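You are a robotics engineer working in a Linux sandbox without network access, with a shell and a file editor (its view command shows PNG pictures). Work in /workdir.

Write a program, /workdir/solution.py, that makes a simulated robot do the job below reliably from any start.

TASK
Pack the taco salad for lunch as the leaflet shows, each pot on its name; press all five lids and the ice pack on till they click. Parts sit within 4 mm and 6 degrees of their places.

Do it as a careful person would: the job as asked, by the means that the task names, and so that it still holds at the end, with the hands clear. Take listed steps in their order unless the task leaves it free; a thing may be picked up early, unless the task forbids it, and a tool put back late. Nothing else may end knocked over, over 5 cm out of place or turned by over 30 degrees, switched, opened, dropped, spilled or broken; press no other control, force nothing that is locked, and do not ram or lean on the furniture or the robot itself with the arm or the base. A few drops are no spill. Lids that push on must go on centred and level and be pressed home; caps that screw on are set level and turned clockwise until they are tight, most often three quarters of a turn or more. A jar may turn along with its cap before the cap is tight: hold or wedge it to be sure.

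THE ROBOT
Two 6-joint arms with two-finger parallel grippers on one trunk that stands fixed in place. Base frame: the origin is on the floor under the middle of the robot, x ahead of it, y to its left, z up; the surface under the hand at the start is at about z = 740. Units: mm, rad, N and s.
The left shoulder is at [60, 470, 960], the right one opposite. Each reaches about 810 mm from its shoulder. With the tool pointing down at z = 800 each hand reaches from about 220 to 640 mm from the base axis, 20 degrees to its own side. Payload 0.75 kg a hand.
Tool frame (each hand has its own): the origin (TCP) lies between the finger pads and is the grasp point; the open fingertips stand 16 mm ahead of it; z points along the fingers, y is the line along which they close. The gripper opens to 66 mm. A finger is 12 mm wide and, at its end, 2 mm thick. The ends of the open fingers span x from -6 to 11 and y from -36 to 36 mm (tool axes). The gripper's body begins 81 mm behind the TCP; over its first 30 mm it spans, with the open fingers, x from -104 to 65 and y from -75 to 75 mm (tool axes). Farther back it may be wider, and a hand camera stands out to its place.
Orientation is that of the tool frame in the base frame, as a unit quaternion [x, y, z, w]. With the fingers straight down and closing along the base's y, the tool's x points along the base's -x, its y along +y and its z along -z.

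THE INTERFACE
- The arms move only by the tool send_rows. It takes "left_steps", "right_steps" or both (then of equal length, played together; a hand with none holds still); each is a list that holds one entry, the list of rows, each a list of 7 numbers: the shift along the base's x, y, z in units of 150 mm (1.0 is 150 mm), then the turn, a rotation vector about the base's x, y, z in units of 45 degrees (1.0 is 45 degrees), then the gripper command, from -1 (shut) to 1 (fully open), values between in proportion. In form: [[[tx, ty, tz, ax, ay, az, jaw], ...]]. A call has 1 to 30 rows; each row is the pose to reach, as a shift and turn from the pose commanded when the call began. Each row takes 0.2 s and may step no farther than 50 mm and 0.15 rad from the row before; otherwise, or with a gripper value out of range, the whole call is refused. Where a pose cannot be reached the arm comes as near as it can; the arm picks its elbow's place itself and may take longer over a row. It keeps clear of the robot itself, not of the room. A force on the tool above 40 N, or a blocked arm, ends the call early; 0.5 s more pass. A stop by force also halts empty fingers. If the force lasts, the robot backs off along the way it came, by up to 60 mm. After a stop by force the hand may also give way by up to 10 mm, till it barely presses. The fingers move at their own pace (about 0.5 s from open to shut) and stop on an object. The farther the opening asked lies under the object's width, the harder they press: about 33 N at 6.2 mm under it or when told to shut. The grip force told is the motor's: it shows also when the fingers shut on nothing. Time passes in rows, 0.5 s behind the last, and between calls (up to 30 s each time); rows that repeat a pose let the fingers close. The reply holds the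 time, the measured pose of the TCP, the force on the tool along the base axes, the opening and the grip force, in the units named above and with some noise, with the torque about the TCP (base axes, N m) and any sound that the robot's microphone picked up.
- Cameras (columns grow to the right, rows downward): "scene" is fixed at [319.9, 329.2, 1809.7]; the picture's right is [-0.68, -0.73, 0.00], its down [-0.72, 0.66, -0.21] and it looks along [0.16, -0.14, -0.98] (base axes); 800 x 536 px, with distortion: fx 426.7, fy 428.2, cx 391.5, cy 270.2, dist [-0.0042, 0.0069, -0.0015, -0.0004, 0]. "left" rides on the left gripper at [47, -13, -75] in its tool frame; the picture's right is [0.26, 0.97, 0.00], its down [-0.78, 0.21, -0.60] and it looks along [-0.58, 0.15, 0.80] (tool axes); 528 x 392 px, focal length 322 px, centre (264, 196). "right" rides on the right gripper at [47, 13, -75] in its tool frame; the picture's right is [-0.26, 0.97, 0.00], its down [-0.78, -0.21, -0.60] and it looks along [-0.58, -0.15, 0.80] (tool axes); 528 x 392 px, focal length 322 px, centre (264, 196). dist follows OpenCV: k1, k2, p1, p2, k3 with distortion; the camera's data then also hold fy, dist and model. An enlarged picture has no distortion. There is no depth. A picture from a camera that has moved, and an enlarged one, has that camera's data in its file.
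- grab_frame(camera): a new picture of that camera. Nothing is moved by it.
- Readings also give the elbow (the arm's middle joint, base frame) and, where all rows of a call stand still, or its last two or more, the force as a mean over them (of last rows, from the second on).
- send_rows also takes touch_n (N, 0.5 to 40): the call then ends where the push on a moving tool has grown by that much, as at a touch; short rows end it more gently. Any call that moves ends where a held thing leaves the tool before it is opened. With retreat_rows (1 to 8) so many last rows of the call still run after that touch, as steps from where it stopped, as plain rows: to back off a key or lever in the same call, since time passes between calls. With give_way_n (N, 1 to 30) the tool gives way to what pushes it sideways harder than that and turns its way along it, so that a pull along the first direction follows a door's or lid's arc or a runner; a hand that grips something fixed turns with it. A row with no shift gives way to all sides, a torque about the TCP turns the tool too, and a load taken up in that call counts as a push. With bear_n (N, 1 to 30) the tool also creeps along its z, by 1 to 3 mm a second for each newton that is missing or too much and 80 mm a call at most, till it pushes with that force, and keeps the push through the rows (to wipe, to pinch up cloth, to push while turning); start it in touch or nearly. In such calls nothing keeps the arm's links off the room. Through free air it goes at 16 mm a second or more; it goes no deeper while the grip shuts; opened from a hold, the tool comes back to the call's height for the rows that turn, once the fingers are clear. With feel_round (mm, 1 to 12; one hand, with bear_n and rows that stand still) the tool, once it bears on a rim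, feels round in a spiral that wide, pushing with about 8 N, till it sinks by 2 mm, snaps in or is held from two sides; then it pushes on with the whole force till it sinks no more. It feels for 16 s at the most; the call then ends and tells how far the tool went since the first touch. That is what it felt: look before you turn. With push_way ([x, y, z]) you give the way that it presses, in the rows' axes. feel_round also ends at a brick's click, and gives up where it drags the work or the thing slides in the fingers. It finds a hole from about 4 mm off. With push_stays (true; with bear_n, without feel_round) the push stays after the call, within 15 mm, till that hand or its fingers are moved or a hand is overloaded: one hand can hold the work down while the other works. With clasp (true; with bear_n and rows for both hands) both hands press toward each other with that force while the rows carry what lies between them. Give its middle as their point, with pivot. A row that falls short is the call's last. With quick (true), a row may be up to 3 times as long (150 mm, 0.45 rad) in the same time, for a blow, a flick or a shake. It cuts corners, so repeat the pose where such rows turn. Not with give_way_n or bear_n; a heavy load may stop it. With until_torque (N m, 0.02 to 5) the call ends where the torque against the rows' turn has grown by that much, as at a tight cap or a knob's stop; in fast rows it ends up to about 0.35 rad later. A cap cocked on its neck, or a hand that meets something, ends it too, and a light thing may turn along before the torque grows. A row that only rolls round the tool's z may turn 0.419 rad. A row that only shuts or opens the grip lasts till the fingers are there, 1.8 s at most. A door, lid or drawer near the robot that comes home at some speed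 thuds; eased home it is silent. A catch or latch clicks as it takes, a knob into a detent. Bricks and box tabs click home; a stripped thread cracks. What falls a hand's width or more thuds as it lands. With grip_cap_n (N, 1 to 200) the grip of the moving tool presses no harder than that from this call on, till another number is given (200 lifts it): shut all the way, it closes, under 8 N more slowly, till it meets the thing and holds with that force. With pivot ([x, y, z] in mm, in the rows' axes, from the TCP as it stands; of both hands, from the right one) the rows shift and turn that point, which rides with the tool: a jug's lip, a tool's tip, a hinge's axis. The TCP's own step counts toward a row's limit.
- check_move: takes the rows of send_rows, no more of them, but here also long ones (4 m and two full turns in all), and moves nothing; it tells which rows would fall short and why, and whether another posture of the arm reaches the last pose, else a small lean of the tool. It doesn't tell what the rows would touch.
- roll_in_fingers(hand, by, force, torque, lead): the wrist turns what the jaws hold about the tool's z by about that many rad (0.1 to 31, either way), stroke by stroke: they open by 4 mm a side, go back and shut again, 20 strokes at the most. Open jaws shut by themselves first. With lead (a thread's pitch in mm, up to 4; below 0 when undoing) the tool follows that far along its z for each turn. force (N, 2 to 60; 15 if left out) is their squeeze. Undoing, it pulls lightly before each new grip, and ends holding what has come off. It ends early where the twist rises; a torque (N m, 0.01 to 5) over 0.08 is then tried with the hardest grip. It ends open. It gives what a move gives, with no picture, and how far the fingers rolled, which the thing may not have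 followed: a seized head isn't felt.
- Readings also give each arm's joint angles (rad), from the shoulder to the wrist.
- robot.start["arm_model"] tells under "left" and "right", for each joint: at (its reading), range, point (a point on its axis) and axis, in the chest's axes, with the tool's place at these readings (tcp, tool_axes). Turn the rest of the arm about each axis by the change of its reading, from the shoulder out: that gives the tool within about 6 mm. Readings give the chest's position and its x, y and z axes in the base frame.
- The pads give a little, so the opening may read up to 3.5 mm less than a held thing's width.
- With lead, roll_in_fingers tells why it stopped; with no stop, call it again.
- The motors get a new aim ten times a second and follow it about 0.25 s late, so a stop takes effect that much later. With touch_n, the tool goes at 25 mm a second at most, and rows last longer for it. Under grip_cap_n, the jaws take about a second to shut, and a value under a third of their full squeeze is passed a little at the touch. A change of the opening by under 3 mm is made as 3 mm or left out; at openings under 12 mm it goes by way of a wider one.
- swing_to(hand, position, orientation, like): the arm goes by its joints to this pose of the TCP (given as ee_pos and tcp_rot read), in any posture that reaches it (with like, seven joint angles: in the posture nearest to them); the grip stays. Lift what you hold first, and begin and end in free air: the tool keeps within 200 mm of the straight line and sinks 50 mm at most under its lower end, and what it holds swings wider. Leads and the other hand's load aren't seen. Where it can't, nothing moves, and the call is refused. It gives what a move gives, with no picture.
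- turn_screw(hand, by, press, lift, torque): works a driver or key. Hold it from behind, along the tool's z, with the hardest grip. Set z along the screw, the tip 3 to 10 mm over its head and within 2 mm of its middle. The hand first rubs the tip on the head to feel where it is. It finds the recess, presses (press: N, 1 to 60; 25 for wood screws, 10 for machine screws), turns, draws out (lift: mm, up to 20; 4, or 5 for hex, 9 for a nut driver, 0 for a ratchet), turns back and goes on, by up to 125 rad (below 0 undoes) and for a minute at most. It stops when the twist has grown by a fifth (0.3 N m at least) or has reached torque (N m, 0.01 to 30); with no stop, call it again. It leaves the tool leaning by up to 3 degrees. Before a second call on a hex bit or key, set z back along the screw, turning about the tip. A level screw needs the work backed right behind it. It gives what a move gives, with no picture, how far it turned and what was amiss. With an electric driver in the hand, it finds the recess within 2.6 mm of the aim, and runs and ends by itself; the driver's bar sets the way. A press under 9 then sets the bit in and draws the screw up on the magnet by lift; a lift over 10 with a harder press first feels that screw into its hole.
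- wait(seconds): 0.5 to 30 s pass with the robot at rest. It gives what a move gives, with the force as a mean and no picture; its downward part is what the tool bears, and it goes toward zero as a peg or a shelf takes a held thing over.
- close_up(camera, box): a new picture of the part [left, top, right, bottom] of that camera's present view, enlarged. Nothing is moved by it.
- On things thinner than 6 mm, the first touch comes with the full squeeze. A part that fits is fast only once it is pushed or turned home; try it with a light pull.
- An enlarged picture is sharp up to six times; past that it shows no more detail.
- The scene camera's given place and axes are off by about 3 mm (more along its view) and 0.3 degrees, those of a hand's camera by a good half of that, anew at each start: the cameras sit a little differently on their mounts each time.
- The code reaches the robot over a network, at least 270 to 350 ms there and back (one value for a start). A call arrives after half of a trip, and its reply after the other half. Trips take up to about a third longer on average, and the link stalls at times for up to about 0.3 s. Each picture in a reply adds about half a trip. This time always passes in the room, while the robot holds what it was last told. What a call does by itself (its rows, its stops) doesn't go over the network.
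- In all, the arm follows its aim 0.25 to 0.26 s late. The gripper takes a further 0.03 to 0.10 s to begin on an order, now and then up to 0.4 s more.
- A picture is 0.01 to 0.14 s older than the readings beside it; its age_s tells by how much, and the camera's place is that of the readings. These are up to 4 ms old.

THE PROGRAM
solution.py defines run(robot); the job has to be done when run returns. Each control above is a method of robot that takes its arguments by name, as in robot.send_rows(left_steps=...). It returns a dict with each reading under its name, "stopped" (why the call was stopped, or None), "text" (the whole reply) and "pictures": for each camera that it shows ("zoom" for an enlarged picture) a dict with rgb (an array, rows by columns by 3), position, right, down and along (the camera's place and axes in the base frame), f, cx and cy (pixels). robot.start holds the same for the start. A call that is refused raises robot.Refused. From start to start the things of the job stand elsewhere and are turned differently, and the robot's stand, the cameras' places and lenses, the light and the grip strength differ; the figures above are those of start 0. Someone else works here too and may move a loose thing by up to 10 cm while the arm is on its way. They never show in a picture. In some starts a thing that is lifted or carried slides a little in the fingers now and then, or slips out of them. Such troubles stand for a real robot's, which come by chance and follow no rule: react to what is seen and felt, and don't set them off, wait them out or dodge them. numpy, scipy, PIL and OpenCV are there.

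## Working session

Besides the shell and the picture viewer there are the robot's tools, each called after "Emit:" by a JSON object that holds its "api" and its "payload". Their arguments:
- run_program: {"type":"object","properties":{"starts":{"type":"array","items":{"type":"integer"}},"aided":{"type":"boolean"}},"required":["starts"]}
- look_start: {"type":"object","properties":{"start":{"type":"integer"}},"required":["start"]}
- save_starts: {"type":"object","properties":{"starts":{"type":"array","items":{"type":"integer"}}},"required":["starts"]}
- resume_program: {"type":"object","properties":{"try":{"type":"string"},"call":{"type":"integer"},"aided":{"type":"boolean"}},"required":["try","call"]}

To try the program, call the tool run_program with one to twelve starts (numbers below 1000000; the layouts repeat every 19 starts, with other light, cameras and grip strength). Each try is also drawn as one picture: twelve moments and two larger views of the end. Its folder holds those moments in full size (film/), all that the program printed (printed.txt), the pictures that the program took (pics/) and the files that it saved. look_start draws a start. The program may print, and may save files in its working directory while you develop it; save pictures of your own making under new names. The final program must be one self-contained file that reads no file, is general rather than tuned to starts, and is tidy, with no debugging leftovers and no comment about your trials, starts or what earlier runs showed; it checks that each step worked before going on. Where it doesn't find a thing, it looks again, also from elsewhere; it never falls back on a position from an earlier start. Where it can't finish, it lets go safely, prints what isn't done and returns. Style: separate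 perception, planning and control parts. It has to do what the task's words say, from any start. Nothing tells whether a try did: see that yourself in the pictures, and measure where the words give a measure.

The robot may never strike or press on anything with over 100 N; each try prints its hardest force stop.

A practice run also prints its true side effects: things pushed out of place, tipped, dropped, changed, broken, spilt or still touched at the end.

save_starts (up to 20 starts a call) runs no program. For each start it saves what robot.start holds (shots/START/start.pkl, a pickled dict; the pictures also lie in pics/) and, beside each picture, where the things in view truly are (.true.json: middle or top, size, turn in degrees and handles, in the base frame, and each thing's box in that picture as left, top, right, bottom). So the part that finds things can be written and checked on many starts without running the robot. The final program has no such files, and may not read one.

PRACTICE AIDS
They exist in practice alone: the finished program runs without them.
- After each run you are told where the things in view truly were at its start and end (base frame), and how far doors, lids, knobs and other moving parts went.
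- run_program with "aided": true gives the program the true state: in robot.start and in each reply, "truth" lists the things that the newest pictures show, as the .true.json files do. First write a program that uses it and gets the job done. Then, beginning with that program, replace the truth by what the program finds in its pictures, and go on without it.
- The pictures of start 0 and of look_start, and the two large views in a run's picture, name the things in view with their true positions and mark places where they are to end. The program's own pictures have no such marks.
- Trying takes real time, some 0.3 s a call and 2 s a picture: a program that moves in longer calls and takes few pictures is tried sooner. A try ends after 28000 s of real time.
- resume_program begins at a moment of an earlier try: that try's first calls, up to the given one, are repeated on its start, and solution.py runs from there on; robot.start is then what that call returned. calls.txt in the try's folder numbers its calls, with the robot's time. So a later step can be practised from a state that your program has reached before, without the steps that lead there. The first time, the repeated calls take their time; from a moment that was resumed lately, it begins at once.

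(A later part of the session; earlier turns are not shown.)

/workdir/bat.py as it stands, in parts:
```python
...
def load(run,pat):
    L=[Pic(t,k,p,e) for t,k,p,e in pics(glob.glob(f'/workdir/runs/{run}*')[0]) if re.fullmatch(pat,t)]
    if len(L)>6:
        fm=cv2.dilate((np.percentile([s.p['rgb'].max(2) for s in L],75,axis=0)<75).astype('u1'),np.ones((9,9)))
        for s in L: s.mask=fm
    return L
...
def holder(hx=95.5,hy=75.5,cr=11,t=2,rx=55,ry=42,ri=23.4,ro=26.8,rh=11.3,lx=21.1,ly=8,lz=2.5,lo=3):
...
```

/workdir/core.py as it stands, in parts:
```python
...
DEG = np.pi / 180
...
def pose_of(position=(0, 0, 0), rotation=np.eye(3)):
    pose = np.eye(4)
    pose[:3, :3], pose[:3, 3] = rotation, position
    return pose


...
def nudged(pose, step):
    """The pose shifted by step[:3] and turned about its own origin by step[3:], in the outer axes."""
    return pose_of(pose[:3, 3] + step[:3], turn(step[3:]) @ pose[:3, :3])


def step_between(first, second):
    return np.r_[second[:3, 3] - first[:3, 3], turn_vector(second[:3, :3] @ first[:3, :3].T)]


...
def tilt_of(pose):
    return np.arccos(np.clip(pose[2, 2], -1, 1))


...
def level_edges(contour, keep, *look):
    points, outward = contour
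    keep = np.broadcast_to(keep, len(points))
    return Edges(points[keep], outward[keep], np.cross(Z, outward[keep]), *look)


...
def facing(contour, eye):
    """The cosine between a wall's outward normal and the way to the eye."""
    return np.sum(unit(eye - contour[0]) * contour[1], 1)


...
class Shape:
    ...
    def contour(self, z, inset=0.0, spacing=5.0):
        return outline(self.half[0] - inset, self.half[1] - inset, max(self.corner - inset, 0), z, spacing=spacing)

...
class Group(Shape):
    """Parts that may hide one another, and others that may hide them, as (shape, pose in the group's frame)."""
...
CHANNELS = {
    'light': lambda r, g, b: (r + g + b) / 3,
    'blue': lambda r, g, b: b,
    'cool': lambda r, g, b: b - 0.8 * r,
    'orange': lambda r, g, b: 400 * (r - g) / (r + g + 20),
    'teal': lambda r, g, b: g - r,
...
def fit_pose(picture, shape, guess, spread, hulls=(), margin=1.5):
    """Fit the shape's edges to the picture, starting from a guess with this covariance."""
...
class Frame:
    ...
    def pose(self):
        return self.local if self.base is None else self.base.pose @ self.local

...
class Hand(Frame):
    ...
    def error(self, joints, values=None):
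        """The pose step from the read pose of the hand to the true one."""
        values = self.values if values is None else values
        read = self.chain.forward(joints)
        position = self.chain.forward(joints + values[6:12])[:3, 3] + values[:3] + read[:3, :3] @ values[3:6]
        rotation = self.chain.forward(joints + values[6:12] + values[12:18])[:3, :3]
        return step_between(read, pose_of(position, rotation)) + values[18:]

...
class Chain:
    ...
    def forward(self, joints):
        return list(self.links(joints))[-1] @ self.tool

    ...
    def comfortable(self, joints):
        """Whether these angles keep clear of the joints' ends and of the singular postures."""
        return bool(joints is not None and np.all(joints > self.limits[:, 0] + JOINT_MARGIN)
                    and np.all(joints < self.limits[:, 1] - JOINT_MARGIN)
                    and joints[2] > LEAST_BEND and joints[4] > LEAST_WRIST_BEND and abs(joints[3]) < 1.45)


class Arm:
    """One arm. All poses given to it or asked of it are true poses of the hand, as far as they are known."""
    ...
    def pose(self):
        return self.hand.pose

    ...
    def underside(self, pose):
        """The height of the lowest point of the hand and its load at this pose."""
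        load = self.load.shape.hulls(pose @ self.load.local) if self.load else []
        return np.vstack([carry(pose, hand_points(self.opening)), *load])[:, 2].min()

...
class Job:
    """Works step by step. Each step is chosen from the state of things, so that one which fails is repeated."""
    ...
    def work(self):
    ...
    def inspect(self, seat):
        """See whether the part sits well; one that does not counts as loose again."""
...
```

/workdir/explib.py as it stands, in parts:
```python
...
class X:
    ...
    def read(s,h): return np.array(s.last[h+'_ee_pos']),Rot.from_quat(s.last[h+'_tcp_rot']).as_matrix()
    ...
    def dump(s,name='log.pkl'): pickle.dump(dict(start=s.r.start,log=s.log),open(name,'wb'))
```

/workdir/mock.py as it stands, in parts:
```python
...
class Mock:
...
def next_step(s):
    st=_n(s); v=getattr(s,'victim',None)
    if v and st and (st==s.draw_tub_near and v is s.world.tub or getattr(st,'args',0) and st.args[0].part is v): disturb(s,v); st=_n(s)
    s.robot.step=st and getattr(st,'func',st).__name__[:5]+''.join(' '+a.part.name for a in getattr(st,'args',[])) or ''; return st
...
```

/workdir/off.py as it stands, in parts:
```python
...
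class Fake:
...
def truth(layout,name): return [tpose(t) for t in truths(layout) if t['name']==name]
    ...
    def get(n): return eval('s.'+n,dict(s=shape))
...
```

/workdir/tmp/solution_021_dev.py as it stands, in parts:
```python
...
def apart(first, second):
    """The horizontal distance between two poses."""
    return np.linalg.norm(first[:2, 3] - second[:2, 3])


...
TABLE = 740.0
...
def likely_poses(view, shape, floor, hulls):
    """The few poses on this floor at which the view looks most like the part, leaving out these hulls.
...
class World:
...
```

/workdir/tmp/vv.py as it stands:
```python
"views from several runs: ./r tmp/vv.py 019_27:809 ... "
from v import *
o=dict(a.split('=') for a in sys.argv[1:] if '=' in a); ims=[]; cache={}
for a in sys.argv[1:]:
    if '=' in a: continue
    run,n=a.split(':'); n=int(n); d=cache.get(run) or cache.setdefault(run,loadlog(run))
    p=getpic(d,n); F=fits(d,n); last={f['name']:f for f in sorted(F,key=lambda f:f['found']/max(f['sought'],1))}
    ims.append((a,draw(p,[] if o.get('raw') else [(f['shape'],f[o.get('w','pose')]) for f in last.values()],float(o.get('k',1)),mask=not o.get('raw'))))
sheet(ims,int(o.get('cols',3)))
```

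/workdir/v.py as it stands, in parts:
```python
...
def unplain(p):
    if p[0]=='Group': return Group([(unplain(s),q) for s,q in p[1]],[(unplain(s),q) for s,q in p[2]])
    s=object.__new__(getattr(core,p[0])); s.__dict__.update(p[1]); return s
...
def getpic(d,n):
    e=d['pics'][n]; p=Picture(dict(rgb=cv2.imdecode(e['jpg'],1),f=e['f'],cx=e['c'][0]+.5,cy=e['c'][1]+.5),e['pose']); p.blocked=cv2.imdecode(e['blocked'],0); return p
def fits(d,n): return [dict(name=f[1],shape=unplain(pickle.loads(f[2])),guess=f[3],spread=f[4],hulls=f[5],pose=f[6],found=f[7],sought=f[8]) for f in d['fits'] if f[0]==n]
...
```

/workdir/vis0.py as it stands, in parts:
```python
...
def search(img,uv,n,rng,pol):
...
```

```bash
cd /workdir && cp tmp/solution_021_dev.py solution.py
cat > tmp/t10.py <<'E'
"score/support of true and false candidates in the first survey's views"
from v import *
NAMES={'tub':'salad tub','holder':'pot holder','fork':'travel fork','beans pot':'bean pot'}
out=[]
for dd in sorted(glob.glob('runs/0'+sys.argv[1]+'_start*')):
    if not glob.glob(dd+'/log.pkl') or not glob.glob(dd+'/trace.txt'): continue
    d=pickle.load(open(dd+'/log.pkl','rb')); s=int(dd.split('start')[1])
    m=re.search(r'STEP #(\d+) t \d+ (calibrate|draw)',open(dd+'/trace.txt').read()); end=int(m.group(1)) if m else 75
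    w=World([])
    for n in sorted(d['pics']):
        if n>end or d['pics'][n]['jpg'].size<30000 and False: continue
        p=getpic(d,n)
        if p.rgb.shape[1]<1000: continue
        F=fits(d,n)
        for part in w.everything:
            if part in w.boards or part in w.lids[1:]: continue
            fs=[f for f in F if f['name']==part.name and f['spread'][0,0]>20]
            if not fs: continue
            floor=TABLE if part.shape.large else TABLE+5
            L=likely_poses(p,part.shape,floor,[])
            T=truth(s%19,NAMES.get(part.name,part.name))
            for sc,q in L:
                g=[f for f in fs if apart(f['guess'],q)<4]
                if not g: continue
                f=max(g,key=lambda f:f['found']/max(f['sought'],1))
                out.append((part.name,dd[5:],n,float(sc),f['found'],f['sought'],min(apart(t,f['pose']) for t in T)))
    print(dd,len(out),flush=True)
pickle.dump(out,open(f'tmp/cands_{sys.argv[1]}.pkl','wb'))
E
./r -c pass; (python3 tmp/t10.py 21 > tmp/o21.txt 2>&1 &) ; python3 tmp/t10.py 20 | tail -3; sleep 20; tail -3 tmp/o21.txt
```

```text
runs/020_start51 154
runs/020_start53 157
runs/020_start56 163
runs/021_start73 229
runs/021_start74 233
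runs/021_start79 256
```

```bash
cd /workdir && python3 tmp/t10.py 19 | tail -1; cat > tmp/t11.py <<'E'
import pickle,numpy as np
C=sum([pickle.load(open(f'tmp/cands_{k}.pkl','rb')) for k in (19,20,21)],[])
for name in sorted({c[0] for c in C}):
    c=[x for x in C if x[0]==name and x[4]>=25]
    f=lambda x:f'{x[3]:.2f}+{x[4]}/{x[5]}={x[3]+x[4]/x[5]:.2f}({x[1][2:3]}_{x[1][9:]}:{x[2]},{x[6]:.0f})'
    k=lambda x:x[3]+x[4]/x[5]
    t=sorted([x for x in c if x[6]<22],key=k); b=sorted([x for x in c if x[6]>=22],key=k)
    print(name,len(t),len(b)); print('   true ',*map(f,t[:6])); print('   false',*map(f,b[::-1][:5]))
E
python3 tmp/t11.py
```

```text
beans pot 11 10
   true  0.13+34/102=0.46(1_65:9,9) 0.29+44/93=0.76(1_57:11,1) 0.29+60/93=0.94(1_73:11,3) 0.34+57/94=0.95(1_60:11,5) 0.34+68/92=1.08(0_38:11,3) 0.34+74/96=1.11(0_50:11,3)
   false 0.40+86/93=1.33(1_62:17,24) 0.27+35/102=0.62(0_46:11,77) 0.16+37/102=0.52(1_66:11,83) 0.17+26/76=0.51(0_46:11,480) 0.22+29/101=0.51(1_65:9,67)
cheese pot 12 0
   true  0.45+57/102=1.01(1_65:9,10) 0.49+96/103=1.43(0_46:11,7) 0.60+92/101=1.51(1_79:14,3) 0.62+95/101=1.56(1_66:11,5) 0.60+99/101=1.58(0_47:14,5) 0.64+92/97=1.59(1_60:11,5)
   false
fork 7 10
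   true  0.70+86/95=1.60(0_38:11,3) 0.71+86/95=1.61(1_57:11,2) 0.67+95/95=1.67(1_66:11,5) 0.69+95/95=1.69(0_47:14,4) 0.70+95/95=1.70(0_39:14,6) 0.71+95/95=1.71(0_50:11,5)
   false 0.19+37/37=1.19(1_65:32,48) 0.39+40/72=0.95(1_65:32,27) 0.22+35/95=0.59(0_50:11,85) 0.28+29/95=0.59(1_57:11,84) 0.27+29/95=0.57(0_39:14,87)
holder 11 25
   true  0.59+276/276=1.59(1_58:9,2) 0.63+282/292=1.59(1_65:9,7) 0.70+276/276=1.70(1_62:11,2) 0.71+276/276=1.71(1_73:11,4) 0.71+280/280=1.71(0_51:14,3) 0.72+297/298=1.72(1_69:11,5)
   false 0.16+128/276=0.63(1_73:11,106) 0.15+121/283=0.57(0_40:14,110) 0.14+123/292=0.57(0_50:11,107) 0.42+37/255=0.56(1_65:9,610) 0.15+112/279=0.55(1_73:11,114)
ice pack 7 12
   true  0.39+84/84=1.39(0_47:14,5) 0.54+84/84=1.54(0_38:11,4) 0.64+80/84=1.59(1_60:11,5) 0.61+84/84=1.61(1_79:14,1) 0.67+84/84=1.67(1_67:11,1) 0.67+84/84=1.67(0_50:11,7)
   false 0.11+42/72=0.70(0_46:11,461) 0.15+41/84=0.64(1_66:11,199) 0.13+42/84=0.63(0_39:14,150) 0.13+41/84=0.62(0_47:14,196) 0.10+41/84=0.59(1_60:11,172)
mince pot 10 4
   true  0.53+50/100=1.03(1_79:14,7) 0.46+70/92=1.22(1_57:11,2) 0.42+87/102=1.27(0_46:11,6) 0.43+84/96=1.31(0_49:11,3) 0.43+86/94=1.35(0_50:11,4) 0.42+101/101=1.42(1_66:11,5)
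   false 0.35+34/101=0.69(1_65:42,352) 0.23+35/101=0.57(1_65:42,371) 0.22+27/101=0.48(0_39:14,254) 0.17+32/102=0.48(1_65:9,98)
pot lid 35 4
   true  0.46+38/77=0.96(1_65:9,14) 0.61+62/74=1.45(0_46:11,5) 0.61+71/76=1.54(0_46:11,6) 0.67+68/74=1.59(1_67:11,1) 0.69+63/69=1.60(0_47:14,4) 0.66+68/72=1.60(0_46:25,10)
   false 0.45+45/77=1.03(0_46:17,687) 0.43+43/76=1.00(1_65:15,689) 0.41+37/67=0.96(1_65:15,751) 0.41+31/64=0.89(0_46:17,740)
tomato pot 10 1
   true  0.27+68/96=0.98(1_73:11,3) 0.32+72/97=1.06(1_57:11,2) 0.46+85/97=1.34(0_38:11,3) 0.49+90/98=1.41(1_60:11,5) 0.47+96/102=1.41(0_46:11,6) 0.49+96/102=1.43(1_65:9,10)
   false 0.17+34/90=0.55(1_66:11,460)
tub 13 28
   true  0.29+192/345=0.85(1_65:9,9) 0.38+182/308=0.97(1_65:32,4) 0.21+139/177=0.99(1_65:65,3) 0.35+239/344=1.05(1_66:11,4) 0.37+225/309=1.10(0_50:11,6) 0.36+244/307=1.16(1_57:11,0)
   false 0.12+39/96=0.52(1_65:51,460) 0.17+48/141=0.51(1_65:51,364) 0.13+80/220=0.50(1_79:14,445) 0.21+63/245=0.47(1_65:65,114) 0.14+68/212=0.46(1_58:9,440)
tub lid 24 70
   true  0.36+197/197=1.36(1_65:23,10) 0.52+360/369=1.49(1_69:11,9) 0.53+340/346=1.51(1_74:11,6) 0.54+364/372=1.52(0_50:11,2) 0.54+359/367=1.52(0_40:14,11) 0.55+360/365=1.53(1_73:11,5)
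   false 0.38+158/370=0.80(1_65:9,57) 0.17+149/370=0.57(1_65:9,51) 0.20+53/145=0.56(1_79:14,113) 0.19+101/365=0.46(1_62:11,112) 0.14+54/170=0.46(1_79:14,115)
```

```bash
cd /workdir && for f in runs/01[7-9]_start*/printed.txt runs/02[01]_start*/trace.txt; do awk -v f=$(dirname $f | cut -c6-) '/^STEP/{step=$0} /PLAN/{plan=$0} /held\)/{held=$0} /TEXT.*left the tool/{print f, "|", step, "|", substr($0,1,50), "|", substr(held,1,30), substr(held,index(held,"->"))}' $f; done; grep -h "Trouble" runs/02[01]_start*/trace.txt | cut -c1-70 | sort | uniq -c | sort -rn
```

```text
017_start32 | STEP #757 t 1526 take_stock |    #760 TEXT heard: thud | stopped in row 5 (right |    #756 see tub lid(held) True -> [423.2 14.4 828.5 y-0 t0.2]
019_start19 | STEP #182 t 395 carry tomato pot |    #196 TEXT stopped in row 5 (left hand): the hel |    #174 see beans pot(held) Tr -> [581.7 233.1 777.3 y78 t0.2]
019_start31 | STEP #639 t 1337 carry ice pack |    #651 TEXT stopped in row 8 (right hand): the he |    #615 see tub lid(held) True -> [468.6 36.1 821.5 y21 t0.5]
019_start33 | STEP #165 t 377 carry tomato pot |    #179 TEXT heard: thud | stopped in row 5 (left  |    #177 see tomato pot(held) T -> [454.3 353.3 772.4 y2 t0.3]
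020_start40 | STEP #215 t 467 carry cheese pot |    #229 TEXT stopped in row 6 (left hand): the hel |    #227 see cheese pot(held) T -> [410.8 225.8 771.5 y2 t0.1]
020_start49 | STEP #143 t 318 carry beans pot |    #159 TEXT stopped in row 6 (left hand): the hel |    #158 see beans pot(held) Tr -> [378.5 140.6 770.5 y-0 t1.9]
020_start56 | STEP #134 t 299 carry beans pot |    #147 TEXT stopped in row 4 (left hand): the hel |    #146 see beans pot(held) Tr -> [449.3 418.0 770.6 y-3 t0.3]
020_start56 | STEP #772 t 1657 carry ice pack |    #785 TEXT stopped in row 6 (right hand): the he |    #749 see tub lid(held) True -> [533.9 158.2 822.8 y104 t0.2]
021_start57 | STEP #100 t 226 carry mince pot |    #114 TEXT stopped in row 4 (left hand): the hel |    #113 see mince pot(held) Tr -> [423.3 345.0 773.8 y4 t0.5]
021_start57 | STEP #168 t 346 carry beans pot |    #182 TEXT stopped in row 4 (left hand): the hel |    #180 see beans pot(held) Tr -> [388.8 439.9 770.6 y-14 t0.4]
021_start71 | STEP #174 t 387 carry tomato pot |    #187 TEXT stopped in row 4 (left hand): the hel |    #186 see tomato pot(held) T -> [452.5 355.6 772.8 y0 t0.7]
021_start73 | STEP #98 t 235 carry mince pot |    #109 TEXT stopped in row 5 (left hand): the hel |    #87 see holder(held) True * -> [327.3 36.3 772.3 y-88 t0.0]
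021_start74 | STEP #228 t 510 carry cheese pot |    #244 TEXT heard: thud | stopped in row 7 (left  |    #242 see cheese pot(held) T -> [425.4 252.8 771.3 y-3 t0.2]
      7 Trouble: the mince pot is not seen where it should be
      6 Trouble: there is no way to carry the pot lid
      6 Trouble: not found: tub
      5 Trouble: not found: cheese pot
      4 Trouble: the left arm stopped: stopped in row 4 (left hand): the held 
      3 Trouble: the tub is not seen where it should be
      2 Trouble: the left arm stopped: stopped in row 6 (left hand): the held 
      1 Trouble: the tub lid does not go into its seat
      1 Trouble: the tomato pot is not seen where it should be
      1 Trouble: the right arm stopped: stopped in row 6 (right hand): the hel
      1 Trouble: the pot lid is not seen where it should be
      1 Trouble: the left arm stopped: stopped in row 7 (left hand): the held 
      1 Trouble: the left arm stopped: stopped in row 5 (left hand): the held 
      1 Trouble: the holder is not seen where it should be
      1 Trouble: the fingers missed the mince pot
      1 Trouble: the fingers came down on something by the pot lid
      1 Trouble: the cheese pot is not seen where it should be
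      1 Trouble: the beans pot is not seen where it should be
      1 Trouble: not found: tub, mince pot
```

```bash
cd /workdir && for s in 020_start47 021_start62 021_start66; do echo == $s; grep -B7 -A3 "tub is not seen" runs/$s/trace.txt | cut -c1-170; done; grep -l "Trouble" runs/02[01]_start*/trace.txt | while read f; do echo $f $(grep Trouble $f | cut -c10-60 | uniq | head -3 | tr '\n' ';'); done
```

```text
== 020_start47
   #32 see holder True *228/234 [ 0.  -0.   0.   0.1  0.1 -0. ] -> [570.3 408.9 740.0 y-99 t0.0]
   #34 see holder True *273/278 [ 0.1 -0.3 -2.1  0.  -0.  -0.2] -> [571.6 408.3 740.0 y-99 t0.0]
   #34 see holder True *273/278 [ 0.3 -0.  -0.4  0.  -0.1 -0.1] -> [571.8 408.3 740.0 y-99 t0.0]
STEP #34 t 77 draw_tub_near
 TUB [539.0 191.6 740.0 y172 t0.0] -> [342.5 184.3 740.0 y-176 t0.0]
   #36 see tub True *144/198 145/196 [ 0.   0.6 -0.3 -0.1  0.2  0.1] -> [539.0 191.9 740.0 y172 t0.0]
   #39 see tub False 39/79 39/78  -> [539.0 191.9 740.0 y172 t0.0]
Trouble: the tub is not seen where it should be
STEP #39 t 93 take_stock
   #52 see tub lid True 295/298  -> [559.3 -154.1 740.0 y100 t0.0]
   #52 see holder True 285/285  -> [571.9 408.2 740.0 y-99 t0.0]
== 021_start62
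   #37 see holder True *245/248 [ 0.1 -0.2 -0.3 -0.   0.3  0. ] -> [623.2 305.2 740.0 y-90 t0.0]
   #39 see holder True *272/280 [ 1.7  4.4 -2.2  0.3 -0.1 -0.2] -> [623.9 306.0 740.0 y-90 t0.0]
   #39 see holder True *272/280 [ 0.6  0.4 -0.7 -0.  -0.  -0.2] -> [624.1 306.1 740.0 y-90 t0.0]
STEP #39 t 89 draw_tub_near
 TUB [543.5 45.6 740.0 y87 t0.0] -> [376.5 34.5 740.0 y87 t0.0]
   #42 see tub True *164/229 163/229 [ 0.2  2.9  2.8 -0.4 -0.1  0.3] -> [543.9 46.4 740.1 y87 t0.0]
   #45 see tub False 43/94 49/97  -> [543.9 46.4 740.1 y87 t0.0]
Trouble: the tub is not seen where it should be
STEP #45 t 108 take_stock
   #56 see tub lid True 365/367  -> [614.7 -196.7 740.0 y90 t0.0]
   #56 see holder True 276/276  -> [624.5 305.9 740.0 y-90 t0.0]
== 021_start66
   #29 see holder True *228/232 [ 0.1 -0.   0.   0.   0.1 -0. ] -> [571.0 409.4 740.0 y-99 t0.0]
   #31 see holder True *269/277 [ 0.8 -0.3 -1.9 -0.  -0.1 -0.1] -> [572.0 409.1 740.0 y-99 t0.0]
   #31 see holder True *269/277 [ 0.4 -0.  -0.5 -0.  -0.1 -0. ] -> [572.2 409.1 740.0 y-99 t0.0]
STEP #31 t 76 draw_tub_near
 TUB [539.0 192.1 740.0 y172 t0.0] -> [353.7 186.6 740.0 y-176 t0.0]
   #33 see tub True *152/203 150/203 [ 0.1  1.1 -0.4 -0.2 -0.1 -0. ] -> [539.2 192.5 740.0 y172 t0.0]
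   #36 see tub False 43/79 43/79  -> [539.2 192.5 740.0 y172 t0.0]
Trouble: the tub is not seen where it should be
STEP #36 t 93 take_stock
   #46 see tub lid True 308/319  -> [561.5 -154.4 740.0 y100 t0.0]
   #46 see holder True 287/288  -> [572.5 408.9 740.0 y-99 t0.0]
runs/020_start40/trace.txt the left arm stopped: stopped in row 6 (left hand):;
runs/020_start41/trace.txt the fingers came down on something by the pot lid;there is no way to carry the pot lid;
runs/020_start46/trace.txt the mince pot is not seen where it should be;the tub lid does not go into its seat;
runs/020_start47/trace.txt the tub is not seen where it should be;
runs/020_start49/trace.txt the left arm stopped: stopped in row 6 (left hand):;the pot lid is not seen where it should be;
runs/020_start50/trace.txt the holder is not seen where it should be;
runs/020_start56/trace.txt the left arm stopped: stopped in row 4 (left hand):;the right arm stopped: stopped in row 6 (right hand;
runs/021_start57/trace.txt the left arm stopped: stopped in row 4 (left hand):;
runs/021_start58/trace.txt the cheese pot is not seen where it should be;
runs/021_start60/trace.txt the fingers missed the mince pot;the mince pot is not seen where it should be;
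runs/021_start62/trace.txt the tub is not seen where it should be;
runs/021_start65/trace.txt not found: tub, mince pot;not found: tub;
runs/021_start66/trace.txt the tub is not seen where it should be;
runs/021_start67/trace.txt the tomato pot is not seen where it should be;
runs/021_start71/trace.txt the left arm stopped: stopped in row 4 (left hand):;
runs/021_start73/trace.txt the left arm stopped: stopped in row 5 (left hand):;
runs/021_start74/trace.txt the beans pot is not seen where it should be;the left arm stopped: stopped in row 7 (left hand):;not found: cheese pot;
```

```bash
cd /workdir && ./r tmp/vv.py 020_47:39 021_62:45 021_66:36 021_62:42 cols=2 k=1.5
```

```text
(no output)
```

View /workdir/tmp/sheet.png

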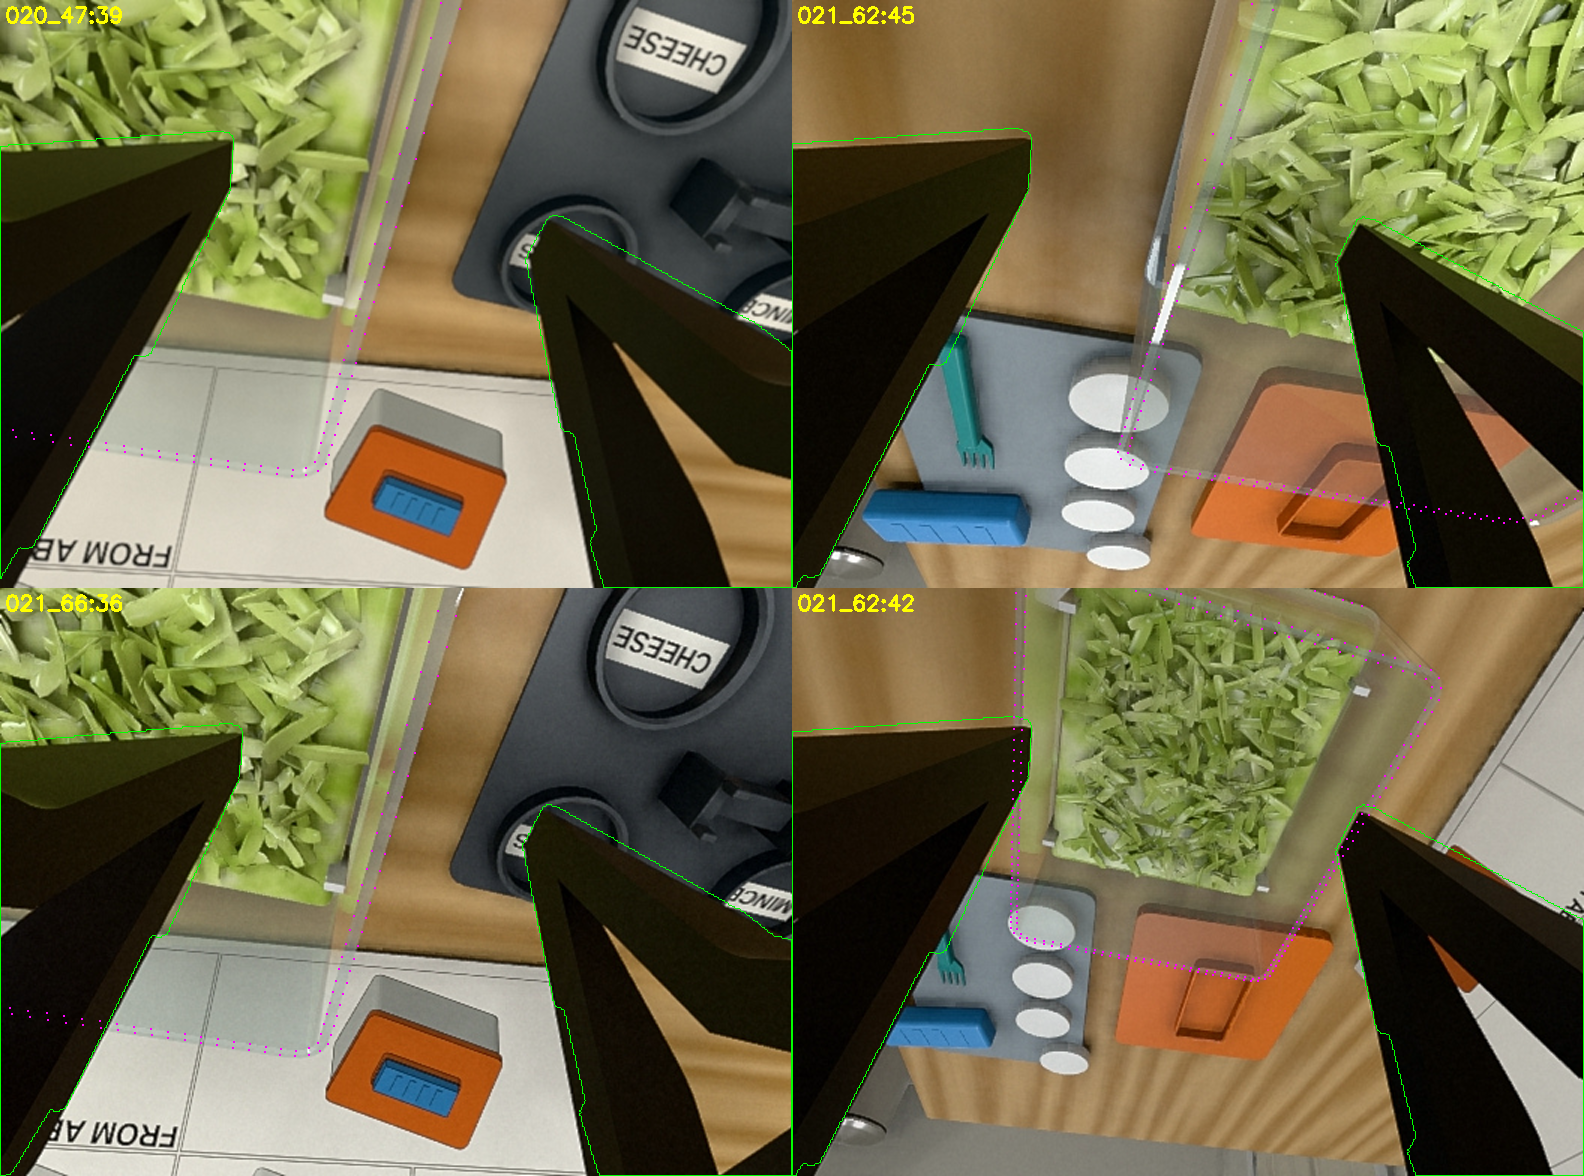

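```bash
cd /workdir && cat > tmp/t12.py <<'E'
from v import *
import core
CHANNELS['c1']=lambda r,g,b: b-r
CHANNELS['c9']=lambda r,g,b: b-.9*r
CHANNELS['c7']=lambda r,g,b: b-.35*r-.35*g
CHANNELS['c8']=lambda r,g,b: b-.45*r-.45*g
CHANNELS['sat']=lambda r,g,b: 250*b/(r+g+b+20)*2
def variant(ch,so,co,si,ci):
    class T(Tub):
        def edges(s,eye):
            foot=s.contour(0)
            return [level_edges(s.contour(s.height),True,ch,so,co),level_edges(s.contour(s.height,s.wall),True,ch,si,ci),level_edges(foot,facing(foot,eye)>.1,'blue',-1,12)]
    return T()
V={'now':variant('blue',-1,5,1,3),'either':variant('blue',0,5,0,3),'cool':variant('cool',-1,4,1,2),'c1':variant('c1',-1,4,1,2),'c8':variant('c8',-1,4,1,2),'sat':variant('sat',-1,4,1,2)}
R=[]
for dd in sorted(glob.glob('runs/0'+sys.argv[1]+'_start*')):
    d=pickle.load(open(dd+'/log.pkl','rb')); done=set()
    for f in d['fits']:
        n=f[0]
        if f[1]!='tub' or n in done or d['pics'][n]['state'] is None or f[8]<45: continue
        done.add(n); p=getpic(d,n)
        if p.rgb.shape[1]>600: continue
        p.pose=f[9]; sh=unplain(pickle.loads(f[2])); row=[]
        for k,v in V.items():
            g=Group([(v,sh.members[0][1])],sh.bystanders) if isinstance(sh,Group) else v
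            a=fit_pose(p,g,f[3],f[4],f[5]); b=fit_pose(p,g,pose_of([17,-19,0])@f[3],f[4],f[5])
            row.append((a.support,b.support,np.linalg.norm(step_between(a.pose,f[6])[:2])))
        R.append((dd,n,row))
pickle.dump((list(V),R),open(f'tmp/tubv{sys.argv[1]}.pkl','wb'))
E
(python3 tmp/t12.py 20 &) ; python3 tmp/t12.py 21; sleep 15; python3 - <<'E'
import pickle,numpy as np
np.set_printoptions(precision=2,suppress=True,linewidth=200)
K,R=pickle.load(open('tmp/tubv20.pkl','rb')); R+=pickle.load(open('tmp/tubv21.pkl','rb'))[1]
A=np.array([r[2] for r in R]); print(A.shape)
for i,k in enumerate(K): print(k,'true',np.percentile(A[:,i,0],[0,2,5,10,50]),'false',np.percentile(A[:,i,1],[50,90,98,100]),'shift',np.percentile(A[:,i,2],[50,90,98]))
for r in sorted(R,key=lambda r:r[2][0][0])[:12]: print(r[0],r[1],np.array(r[2])[:,0])
E
```

```text
(188, 6, 3)
now true [0.51 0.61 0.68 0.7  0.85] false [0.34 0.65 0.89 0.94] shift [0.03 0.15 0.64]
either true [0.56 0.63 0.66 0.72 0.82] false [0.51 0.71 0.88 0.91] shift [0.2  1.35 3.31]
cool true [0.57 0.64 0.68 0.71 0.83] false [0.34 0.69 0.93 0.98] shift [0.32 0.86 1.18]
c1 true [0.5  0.57 0.61 0.66 0.79] false [0.33 0.66 0.87 0.95] shift [0.46 1.12 1.75]
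c8 true [0.49 0.55 0.6  0.66 0.81] false [0.32 0.66 0.91 0.98] shift [0.37 0.98 2.01]
sat true [0.42 0.52 0.58 0.65 0.8 ] false [0.32 0.65 0.91 0.98] shift [0.31 0.83 1.19]
runs/020_start47 39 [0.51 0.72 0.64 0.81 0.49 0.42]
runs/021_start66 36 [0.53 0.78 0.77 0.82 0.54 0.48]
runs/021_start62 45 [0.55 0.73 0.64 0.61 0.58 0.54]
runs/020_start51 40 [0.58 0.56 0.82 0.84 0.77 0.65]
runs/021_start67 528 [0.62 0.66 0.59 0.57 0.61 0.71]
runs/020_start40 40 [0.62 0.67 0.7  0.69 0.72 0.66]
runs/020_start44 40 [0.65 0.77 0.84 0.96 0.84 0.84]
runs/020_start49 37 [0.66 0.82 0.7  0.66 0.62 0.66]
runs/020_start39 710 [0.67 0.75 0.7  0.72 0.72 0.65]
runs/020_start53 34 [0.68 0.78 0.81 0.71 0.65 0.58]
runs/021_start67 54 [0.68 0.64 0.66 0.75 0.71 0.77]
runs/020_start38 38 [0.68 0.74 0.77 0.83 0.83 0.84]
```

```bash
cd /workdir && python3 - <<'E'
s=open('tmp/t12.py').read()
a=s.index("V={"); b=s.index("R=[]")
s=s[:a]+'''
CHANNELS['c6']=lambda r,g,b: b-.6*r
CHANNELS['both']=lambda r,g,b: np.dstack([b,1.2*(b-.8*r)])
CHANNELS['both2']=lambda r,g,b: np.dstack([b,(b-.8*r)])
import inspect
src=inspect.getsource(core.edge_responses).replace("        responses.append(","        response = response.max(2) if response.ndim > 2 else response\\n        responses.append(")
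exec(src,core.__dict__)
V={'now':variant('blue',-1,5,1,3),'c6':variant('c6',-1,4,1,2),'both':variant('both',-1,5,1,3),'both2':variant('both2',-1,5,1,3)}
'''+s[b:]
s=s.replace("row.append((a.support,b.support,","row.append((a.support,b.support*(apart(a.pose,b.pose)>8),")
open('tmp/t12.py','w').write(s)
E
(python3 tmp/t12.py 20 &) ; python3 tmp/t12.py 21; sleep 10; cat > tmp/t13.py <<'E'
import pickle,numpy as np
np.set_printoptions(precision=2,suppress=True,linewidth=200)
K,R=pickle.load(open('tmp/tubv20.pkl','rb')); R+=pickle.load(open('tmp/tubv21.pkl','rb'))[1]
A=np.array([r[2] for r in R]); print(A.shape)
for i,k in enumerate(K): print(k,'true',np.percentile(A[:,i,0],[0,2,5,10,50]),'false',np.percentile(A[:,i,1],[50,90,98,100]),'shift',np.percentile(A[:,i,2],[50,90,98]))
for r in sorted(R,key=lambda r:r[2][0][0])[:8]: print(r[0],r[1],np.array(r[2])[:,0])
for r in sorted(R,key=lambda r:-r[2][0][1])[:8]: print('false',r[0],r[1],np.array(r[2])[:,1])
E
python3 tmp/t13.py
```

```text
(188, 4, 3)
now true [0.51 0.61 0.68 0.7  0.85] false [0.31 0.52 0.65 0.69] shift [0.03 0.15 0.64]
c6 true [0.59 0.67 0.68 0.73 0.85] false [0.31 0.51 0.65 0.74] shift [0.22 0.67 1.13]
both true [0.62 0.68 0.72 0.77 0.9 ] false [0.35 0.54 0.7  0.78] shift [0.2  0.69 1.16]
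both2 true [0.64 0.67 0.71 0.76 0.9 ] false [0.35 0.53 0.7  0.74] shift [0.17 0.61 0.99]
runs/020_start47 39 [0.51 0.59 0.71 0.69]
runs/021_start66 36 [0.53 0.7  0.76 0.73]
runs/021_start62 45 [0.55 0.6  0.62 0.65]
runs/020_start51 40 [0.58 0.73 0.82 0.73]
runs/021_start67 528 [0.62 0.6  0.67 0.66]
runs/020_start40 40 [0.62 0.69 0.67 0.67]
runs/020_start44 40 [0.65 0.78 0.84 0.83]
runs/020_start49 37 [0.66 0.69 0.69 0.68]
false runs/021_start60 51 [0.69 0.   0.   0.  ]
false runs/021_start57 35 [0.69 0.35 0.68 0.72]
false runs/020_start40 587 [0.66 0.65 0.7  0.69]
false runs/020_start46 48 [0.65 0.74 0.74 0.73]
false runs/021_start74 33 [0.65 0.65 0.7  0.7 ]
false runs/020_start38 35 [0.65 0.73 0.78 0.74]
false runs/021_start57 661 [0.65 0.68 0.68 0.68]
false runs/021_start74 49 [0.63 0.   0.   0.  ]
```

```bash
cd /workdir && cat mock.py; cat tmp/ed.py; cat build.sh r mk.sh
```

```text
"ideal kinematic mock (no pictures): ./r mock.py LAYOUTS... ; checks logic, reach and planning"
import sys,pickle,json,io,contextlib,traceback,time
exec(open('/workdir/core.py').read())
np.set_printoptions(suppress=True,precision=1,linewidth=200)
class Refused(Exception): pass
class Mock:
    Refused=Refused
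    def __init__(s,lay):
        lay,_,seed=lay.partition(':'); s.rng=np.random.default_rng([int(lay),int(seed)]) if seed else None
        s.start=pickle.load(open(f'/workdir/shots/{lay}/start.pkl','rb')); s.T=json.load(open(f'/workdir/shots/{lay}/pics/000_scene.true.json'))['things']; s.T+=[dict(name='prep board',centre=[465,353,743.5],size=[220,160,7],yaw=-92)]*(lay=='3'); s.n=0; s.lay=lay; s.rows=0; s.worst={}
    def reply(s,arm,pose,text=''):
        q=np.zeros(7); j=arm.chain.solve(pose); q[JOINTS]=j; h=arm.side; w=max(arm.jaw,arm.grip.handle.width if arm.grip else 0)
        return {f'{h}_ee_pos':pose[:3,3],f'{h}_tcp_rot':Rotation.from_matrix(pose[:3,:3]).as_quat(),f'{h}_joint angles':q,f'{h}_gripper_width':w,f'{h}_force':[0,0,0],'text':text,'stopped':None}
    def swing_to(s,hand,position,orientation,like): return s.reply(s.job.arms[hand=='right'],pose_of(position,Rotation.from_quat(orientation).as_matrix()))
    def send_rows(s,**k):
        arm=s.job.arms['right_steps' in k]; rows=k[arm.side+'_steps'][0]; s.n+=1; s.rows+=len(rows); assert len(rows)<=30
        for r in rows:
            p=nudged(arm.command,np.array(r[:6])*np.repeat([150,45*DEG],3)); j=arm.chain.solve(p)
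            if j is None or np.any(np.clip(j,*arm.chain.limits.T)!=j): s.worst['unreach '+s.step]=-1
            pts=carry(p,hand_points(arm.jaw))
            if np.any((pts[:,0]<176)&(pts[:,2]<860)): s.worst['stand '+s.step]=-1
            if j is not None: p=nudged(p,arm.hand.error(j)); pts=carry(p,hand_points(arm.jaw))
            if arm.load: pts=np.vstack([pts,*arm.load.shape.hulls(p@arm.load.local)]) if s.flying else pts
            for o in s.job.world.parts:
                if apart(o.pose,p)<260 and not(arm.grip and arm.load is None) and arm.jaw+(arm.load is not None)>0:
                    d=o.distance(pts).min()
                    if d<(10 if s.flying else 0) and not ('pot lid' in s.step and 'pot' in o.name and d>-7): key=f'{s.step}/{o.name}'+'*'*s.flying; s.worst[key]=min(s.worst.get(key,99),round(float(d),1))
        return s.reply(arm,nudged(arm.command,np.array(r[:6])*np.repeat([150,45*DEG],3)),'snap' if s.force>20 else '')
    force=0; flying=False; step=''
def survey(job):
    w=job.world
    if w.tub.local is not None: return
    T=job.robot.T; tp=lambda t:flat_pose([*t['centre'][:2],t['centre'][2]-t['size'][2]/2],t['yaw']*DEG); get=lambda n:[tp(t) for t in T if t['name']==n]
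    for p in w.everything:
        n={'tub':'salad tub','holder':'pot holder','fork':'travel fork','beans pot':'bean pot'}.get(p.name,p.name)
        L=get(n)[w.lids.index(p):] if p in w.lids else [tp(t) for t in T if t['name']=='prep board' and t['size'][0]==2*p.shape.half[0]] if p in w.boards else get(n)
        if L: w.put(p,L[0],np.eye(6))
        else: print('no truth',p.name); w.put(p,flat_pose([350+60*len(w.parts)%200,-200,747]),np.eye(6))
    rng=job.robot.rng
    if rng:
        for a in job.arms: a.hand.correct(rng.normal(size=24)*np.sqrt(np.diag(Hand.SPREAD))*np.r_[np.full(12,.4),np.full(6,.85),np.zeros(6)])
        for p in w.everything: p.local=pose_of([*rng.normal(size=2)*1.5,0])@p.local
    job.bounds=known_table(w.parts,{0:328,1:338,3:334,12:284,13:284,14:288,8:288,18:332,6:284,11:284}.get(int(job.robot.lay),236 if min(t['centre'][0] for t in T)<330 else None))
    job.victim=rng and rng.random()<.85 and rng.choice([p for p in w.everything if p not in w.boards])
def disturb(job,p):
        w,rng=job.world,job.robot.rng; job.victim=None; P=resting_places(p.shape,yaw_of(p.pose),w.others(p),job.bounds); P=P[np.linalg.norm(P-p.pose[:3,3],axis=1)<100]
        if len(P): q=P[rng.integers(len(P))]; print(f'[{p.name} by {(q-p.pose[:3,3])[:2]}]',end=' '); p.local=flat_pose(q,yaw_of(p.pose))
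Job.survey=survey; World.photograph=lambda s,a:None; World.measure=lambda s,p,q:True; find_mount=lambda a:None; label_scores=lambda p,h:np.eye(4)
Chain.lead=lambda s,j,d:np.zeros(6)
def lower(s,goal,stride=5.): s.line(raised(goal,0 if stride==8 else 3),pace=4); return 0 if stride==8 else 3
def push(s,over,force): s.robot.force=force; s.play([s.command]); s.robot.force=0
Arm.lower=lower; Arm.push=push
_t=Arm.travel
def travel(s,g): s.robot.flying=True; _t(s,g); s.robot.flying=False
Arm.travel=travel
_pc=plan_carry
def plan_carry(arms,seat,*a):
    plan,stop=_pc(arms,seat,*a); plan and print(f'{plan.part.name[:2]}:{plan.arm.side[0].upper()}{np.arccos(-plan.grip.hand[2,2])/DEG:.0f}{"p" if plan.grip.handle.width<7 else ""}({plan.cost:.0f}){"" if stop else ">"}',end=' '); return plan,stop
_n=Job.next_step
def next_step(s):
    st=_n(s); v=getattr(s,'victim',None)
    if v and st and (st==s.draw_tub_near and v is s.world.tub or getattr(st,'args',0) and st.args[0].part is v): disturb(s,v); st=_n(s)
    s.robot.step=st and getattr(st,'func',st).__name__[:5]+''.join(' '+a.part.name for a in getattr(st,'args',[])) or ''; return st
Job.next_step=next_step; MOST_TROUBLES=2; MOST_STEPS=60
if __name__=='__main__':
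  for lay in sys.argv[1:]:
    m=Mock(lay); m.job=job=Job(m); print(lay,end=' '); t=time.time()
    try: job.work(); job.finish()
    except Exception: traceback.print_exc()
    print('   tub',job.world.tub.pose[:2,3],round(yaw_of(job.world.tub.pose)/DEG),'calls',m.n,'rows',m.rows,m.worst,round(time.time()-t),flush=True)
def sub(p,old,new):
    p=F.get(p,p); s=open(p).read(); assert s.count(old)==1,(p,old,s.count(old)); open(p,'w').write(s.replace(old,new))
def between(p,a,b,new):
    p=F.get(p,p); s=open(p).read(); i=s.index(a); j=s.index(b,i) if b else len(s); open(p,'w').write(s[:i]+new+s[j:])
import glob
F={f.split('/')[-1][:2]:f for f in glob.glob('/workdir/src/*.py')}
#!/bin/bash
# ./build.sh            -> final solution.py ; ./build.sh dev exp.py -> with logging and an experiment
cd /workdir; cat src/*.py > core.py
if [ "$1" = dev ]; then cat core.py dev.py $2 > solution.py; else cp core.py solution.py; fi
python3 -c "import ast;ast.parse(open('solution.py').read())"
#!/bin/bash
cd /workdir; cat src/*.py > core.py; PYTHONPATH=/workdir:$PYTHONPATH python3 "$@"
#!/bin/bash
# ./mk.sh SEED... : mock on all layouts with these seeds, two at a time
cd /workdir; ./r -c pass; L=""; for s in "$@"; do for l in $(seq 0 18); do L="$L $l:$s"; done; done
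echo $L | tr ' ' '\n' | OMP_NUM_THREADS=1 OPENBLAS_NUM_THREADS=1 xargs -P2 -I{} sh -c 'python3 mock.py {} > tmp/mock_{}.txt 2>&1'
for x in $L; do cat tmp/mock_$x.txt | tr '\n' ' ' | sed 's/The lunch is packed./OK/; s/  */ /g'; echo; done
```

```bash
cd /workdir
cat > tmp/m1.py <<'E'
import sys; sys.argv=['x']
exec(open('/workdir/mock.py').read().split("if __name__")[0])
m=Mock('17:4'); m.job=job=Job(m)
try:
    for _ in range(5):
        st=job.next_step(); print(st); st()
except Exception:
    traceback.print_exc(); 
    for a in job.arms: print(a.side,a.pose[:3,3],a.joints,a.hand.values[12:18]/DEG)
    print(job.world.tub_lid.pose[:3,3],job.world.holder.pose[:3,3])
E
./r tmp/m1.py 2>&1 | tail -30
```

```text
Traceback (most recent call last):
  File "/workdir/tmp/m1.py", line 6, in <module>
    st=job.next_step(); print(st); st()
                                   ~~^^
  File "<string>", line 2150, in draw_tub_near
  File "<string>", line 1864, in go_to_vantage
  File "<string>", line 1840, in fly
  File "<string>", line 54, in travel
  File "<string>", line 1384, in travel
  File "<string>", line 1372, in path_to
Trouble: the left arm cannot reach that far
<bound method Job.start of <__main__.Job object at 0x7f625e5f3380>>
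<bound method Job.take_stock of <__main__.Job object at 0x7f625e5f3380>>
<bound method Job.calibrate of <__main__.Job object at 0x7f625e5f3380>>
<bound method Job.calibrate of <__main__.Job object at 0x7f625e5f3380>>
<bound method Job.draw_tub_near of <__main__.Job object at 0x7f625e5f3380>>
left [505.7 332.9 875.8] [0.3 0.3 1.9 0.1 0.6 0.1] [-0.1 -0.4 -0.7 -4.9  2.2 -6.5]
right [ 279.6 -500.  1027.4] [-0.1 -0.5  2.1 -0.   1.5 -0.1] [-0.1 -0.3  0.3 -0.1  5.1 -2.1]
[ 633.6 -283.8  739.5] [624.2 296.5 740. ]
```

```bash
cd /workdir && cat > tmp/m2.py <<'E'
import sys; sys.argv=['x']
exec(open('/workdir/mock.py').read().split("if __name__")[0])
m=Mock('8:4'); m.job=job=Job(m)
_f=Arm.follow
def follow(s,path,free=True):
    if m.flying and s.load is job.world.tub_lid:
        print()
        for j in [s.joints]+list(path):
            p=nudged(s.chain.forward(j),s.hand.error(j)); q=p@s.load.local
            print(np.round(j,2).tolist(),p[:3,3],round(s.underside(p)),round(tilt_of(q)/DEG),s.chain.comfortable(j))
    _f(s,path,free)
Arm.follow=follow
job.work()
print(job.arms[1].chain.limits.round(2).tolist())
E
./r tmp/m2.py 2>&1 | tail -50
```

```text
ho:L6(1) mi:L6(2) be:L12(2) to:L12(1) ch:L18(1) [pot lid by [-0.7 -0.6]] po:R36(8) po:R18(3) po:R24(3) po:R6(1) fo:R24(4) tu:R30(6) 
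[0.28, 1.06, 0.49, 0.54, 1.48, -1.27] [ 616.  -203.8  885.3] 855 0 True
[0.28, 1.06, 0.49, 0.53, 1.49, -1.26] [ 615.7 -203.   885.7] 855 0 True
[0.29, 1.06, 0.48, 0.53, 1.49, -1.24] [ 614.4 -200.9  887. ] 855 1 True
[0.29, 1.06, 0.48, 0.52, 1.5, -1.21] [ 612.4 -197.4  889.1] 855 1 True
[0.31, 1.06, 0.46, 0.5, 1.51, -1.17] [ 609.5 -192.5  891.9] 855 2 True
[0.32, 1.06, 0.45, 0.48, 1.52, -1.11] [ 605.8 -186.5  895.5] 855 4 True
[0.34, 1.06, 0.43, 0.46, 1.54, -1.05] [ 601.3 -179.2  899.6] 855 5 True
[0.37, 1.06, 0.4, 0.43, 1.56, -0.97] [ 596.  -171.   904.1] 855 7 True
[0.39, 1.04, 0.54, 0.41, 1.46, -0.94] [ 589.8 -161.8  875.1] 821 9 True
[0.42, 1.03, 0.55, 0.38, 1.45, -0.86] [ 582.9 -151.9  873.1] 814 10 True
[0.46, 1.03, 0.56, 0.34, 1.44, -0.77] [ 575.2 -141.3  871. ] 807 12 True
[0.49, 1.02, 0.57, 0.3, 1.43, -0.68] [ 566.8 -130.3  869. ] 801 14 True
[0.53, 1.01, 0.59, 0.26, 1.42, -0.58] [ 557.8 -118.9  867.2] 796 15 True
[0.56, 1.0, 0.6, 0.22, 1.41, -0.47] [ 548.2 -107.2  865.6] 791 17 True
[0.6, 0.99, 0.62, 0.18, 1.4, -0.37] [538.  -95.5 864.3] 788 18 True
[0.64, 0.99, 0.63, 0.13, 1.4, -0.25] [527.4 -83.7 863.4] 786 19 True
[0.68, 0.98, 0.65, 0.09, 1.39, -0.14] [516.5 -72.  862.8] 786 19 True
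[0.72, 0.97, 0.67, 0.04, 1.38, -0.02] [505.2 -60.5 862.6] 787 19 True
[0.77, 0.96, 0.68, -0.0, 1.37, 0.09] [493.8 -49.3 862.8] 786 19 True
[0.81, 0.98, 0.4, -0.05, 1.62, 0.19] [482.4 -38.3 931.5] 855 18 True
[0.85, 0.96, 0.45, -0.09, 1.59, 0.29] [470.8 -27.7 930.3] 855 17 True
[0.89, 0.94, 0.5, -0.13, 1.55, 0.4] [459.4 -17.6 928.2] 855 16 True
[0.92, 0.92, 0.55, -0.17, 1.52, 0.5] [448.2  -8.  925.1] 855 15 True
[0.96, 0.91, 0.6, -0.21, 1.48, 0.59] [437.2   1.1 921.3] 855 13 True
[0.99, 0.9, 0.64, -0.25, 1.45, 0.69] [426.7   9.5 916.9] 855 12 True
[1.03, 0.89, 0.68, -0.28, 1.42, 0.78] [416.7  17.2 912.3] 855 10 True
[1.05, 0.88, 0.71, -0.32, 1.39, 0.87] [407.3  24.3 907.6] 855 8 True
[1.08, 0.88, 0.74, -0.35, 1.36, 0.94] [398.7  30.6 903. ] 855 6 True
[1.1, 0.87, 0.77, -0.37, 1.33, 1.01] [391.   36.1 898.7] 855 5 True
[1.12, 0.87, 0.79, -0.4, 1.31, 1.07] [384.2  40.8 894.8] 855 3 True
[1.14, 0.87, 0.81, -0.42, 1.3, 1.13] [378.5  44.7 891.5] 855 2 True
[1.15, 0.87, 0.82, -0.43, 1.28, 1.17] [374.   47.8 888.9] 855 1 True
[1.16, 0.87, 0.83, -0.44, 1.27, 1.2] [370.7  49.9 886.9] 855 1 True
[1.17, 0.87, 0.84, -0.45, 1.27, 1.22] [368.7  51.3 885.7] 855 0 True
[1.17, 0.87, 0.84, -0.45, 1.27, 1.22] [368.1  51.7 885.3] 855 0 True
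ic:R30(6) [[-3.05, 3.05], [-1.82, 1.22], [0.03, 3.11], [-3.05, 3.05], [-1.83, 2.2], [-3.05, 3.05]]
```

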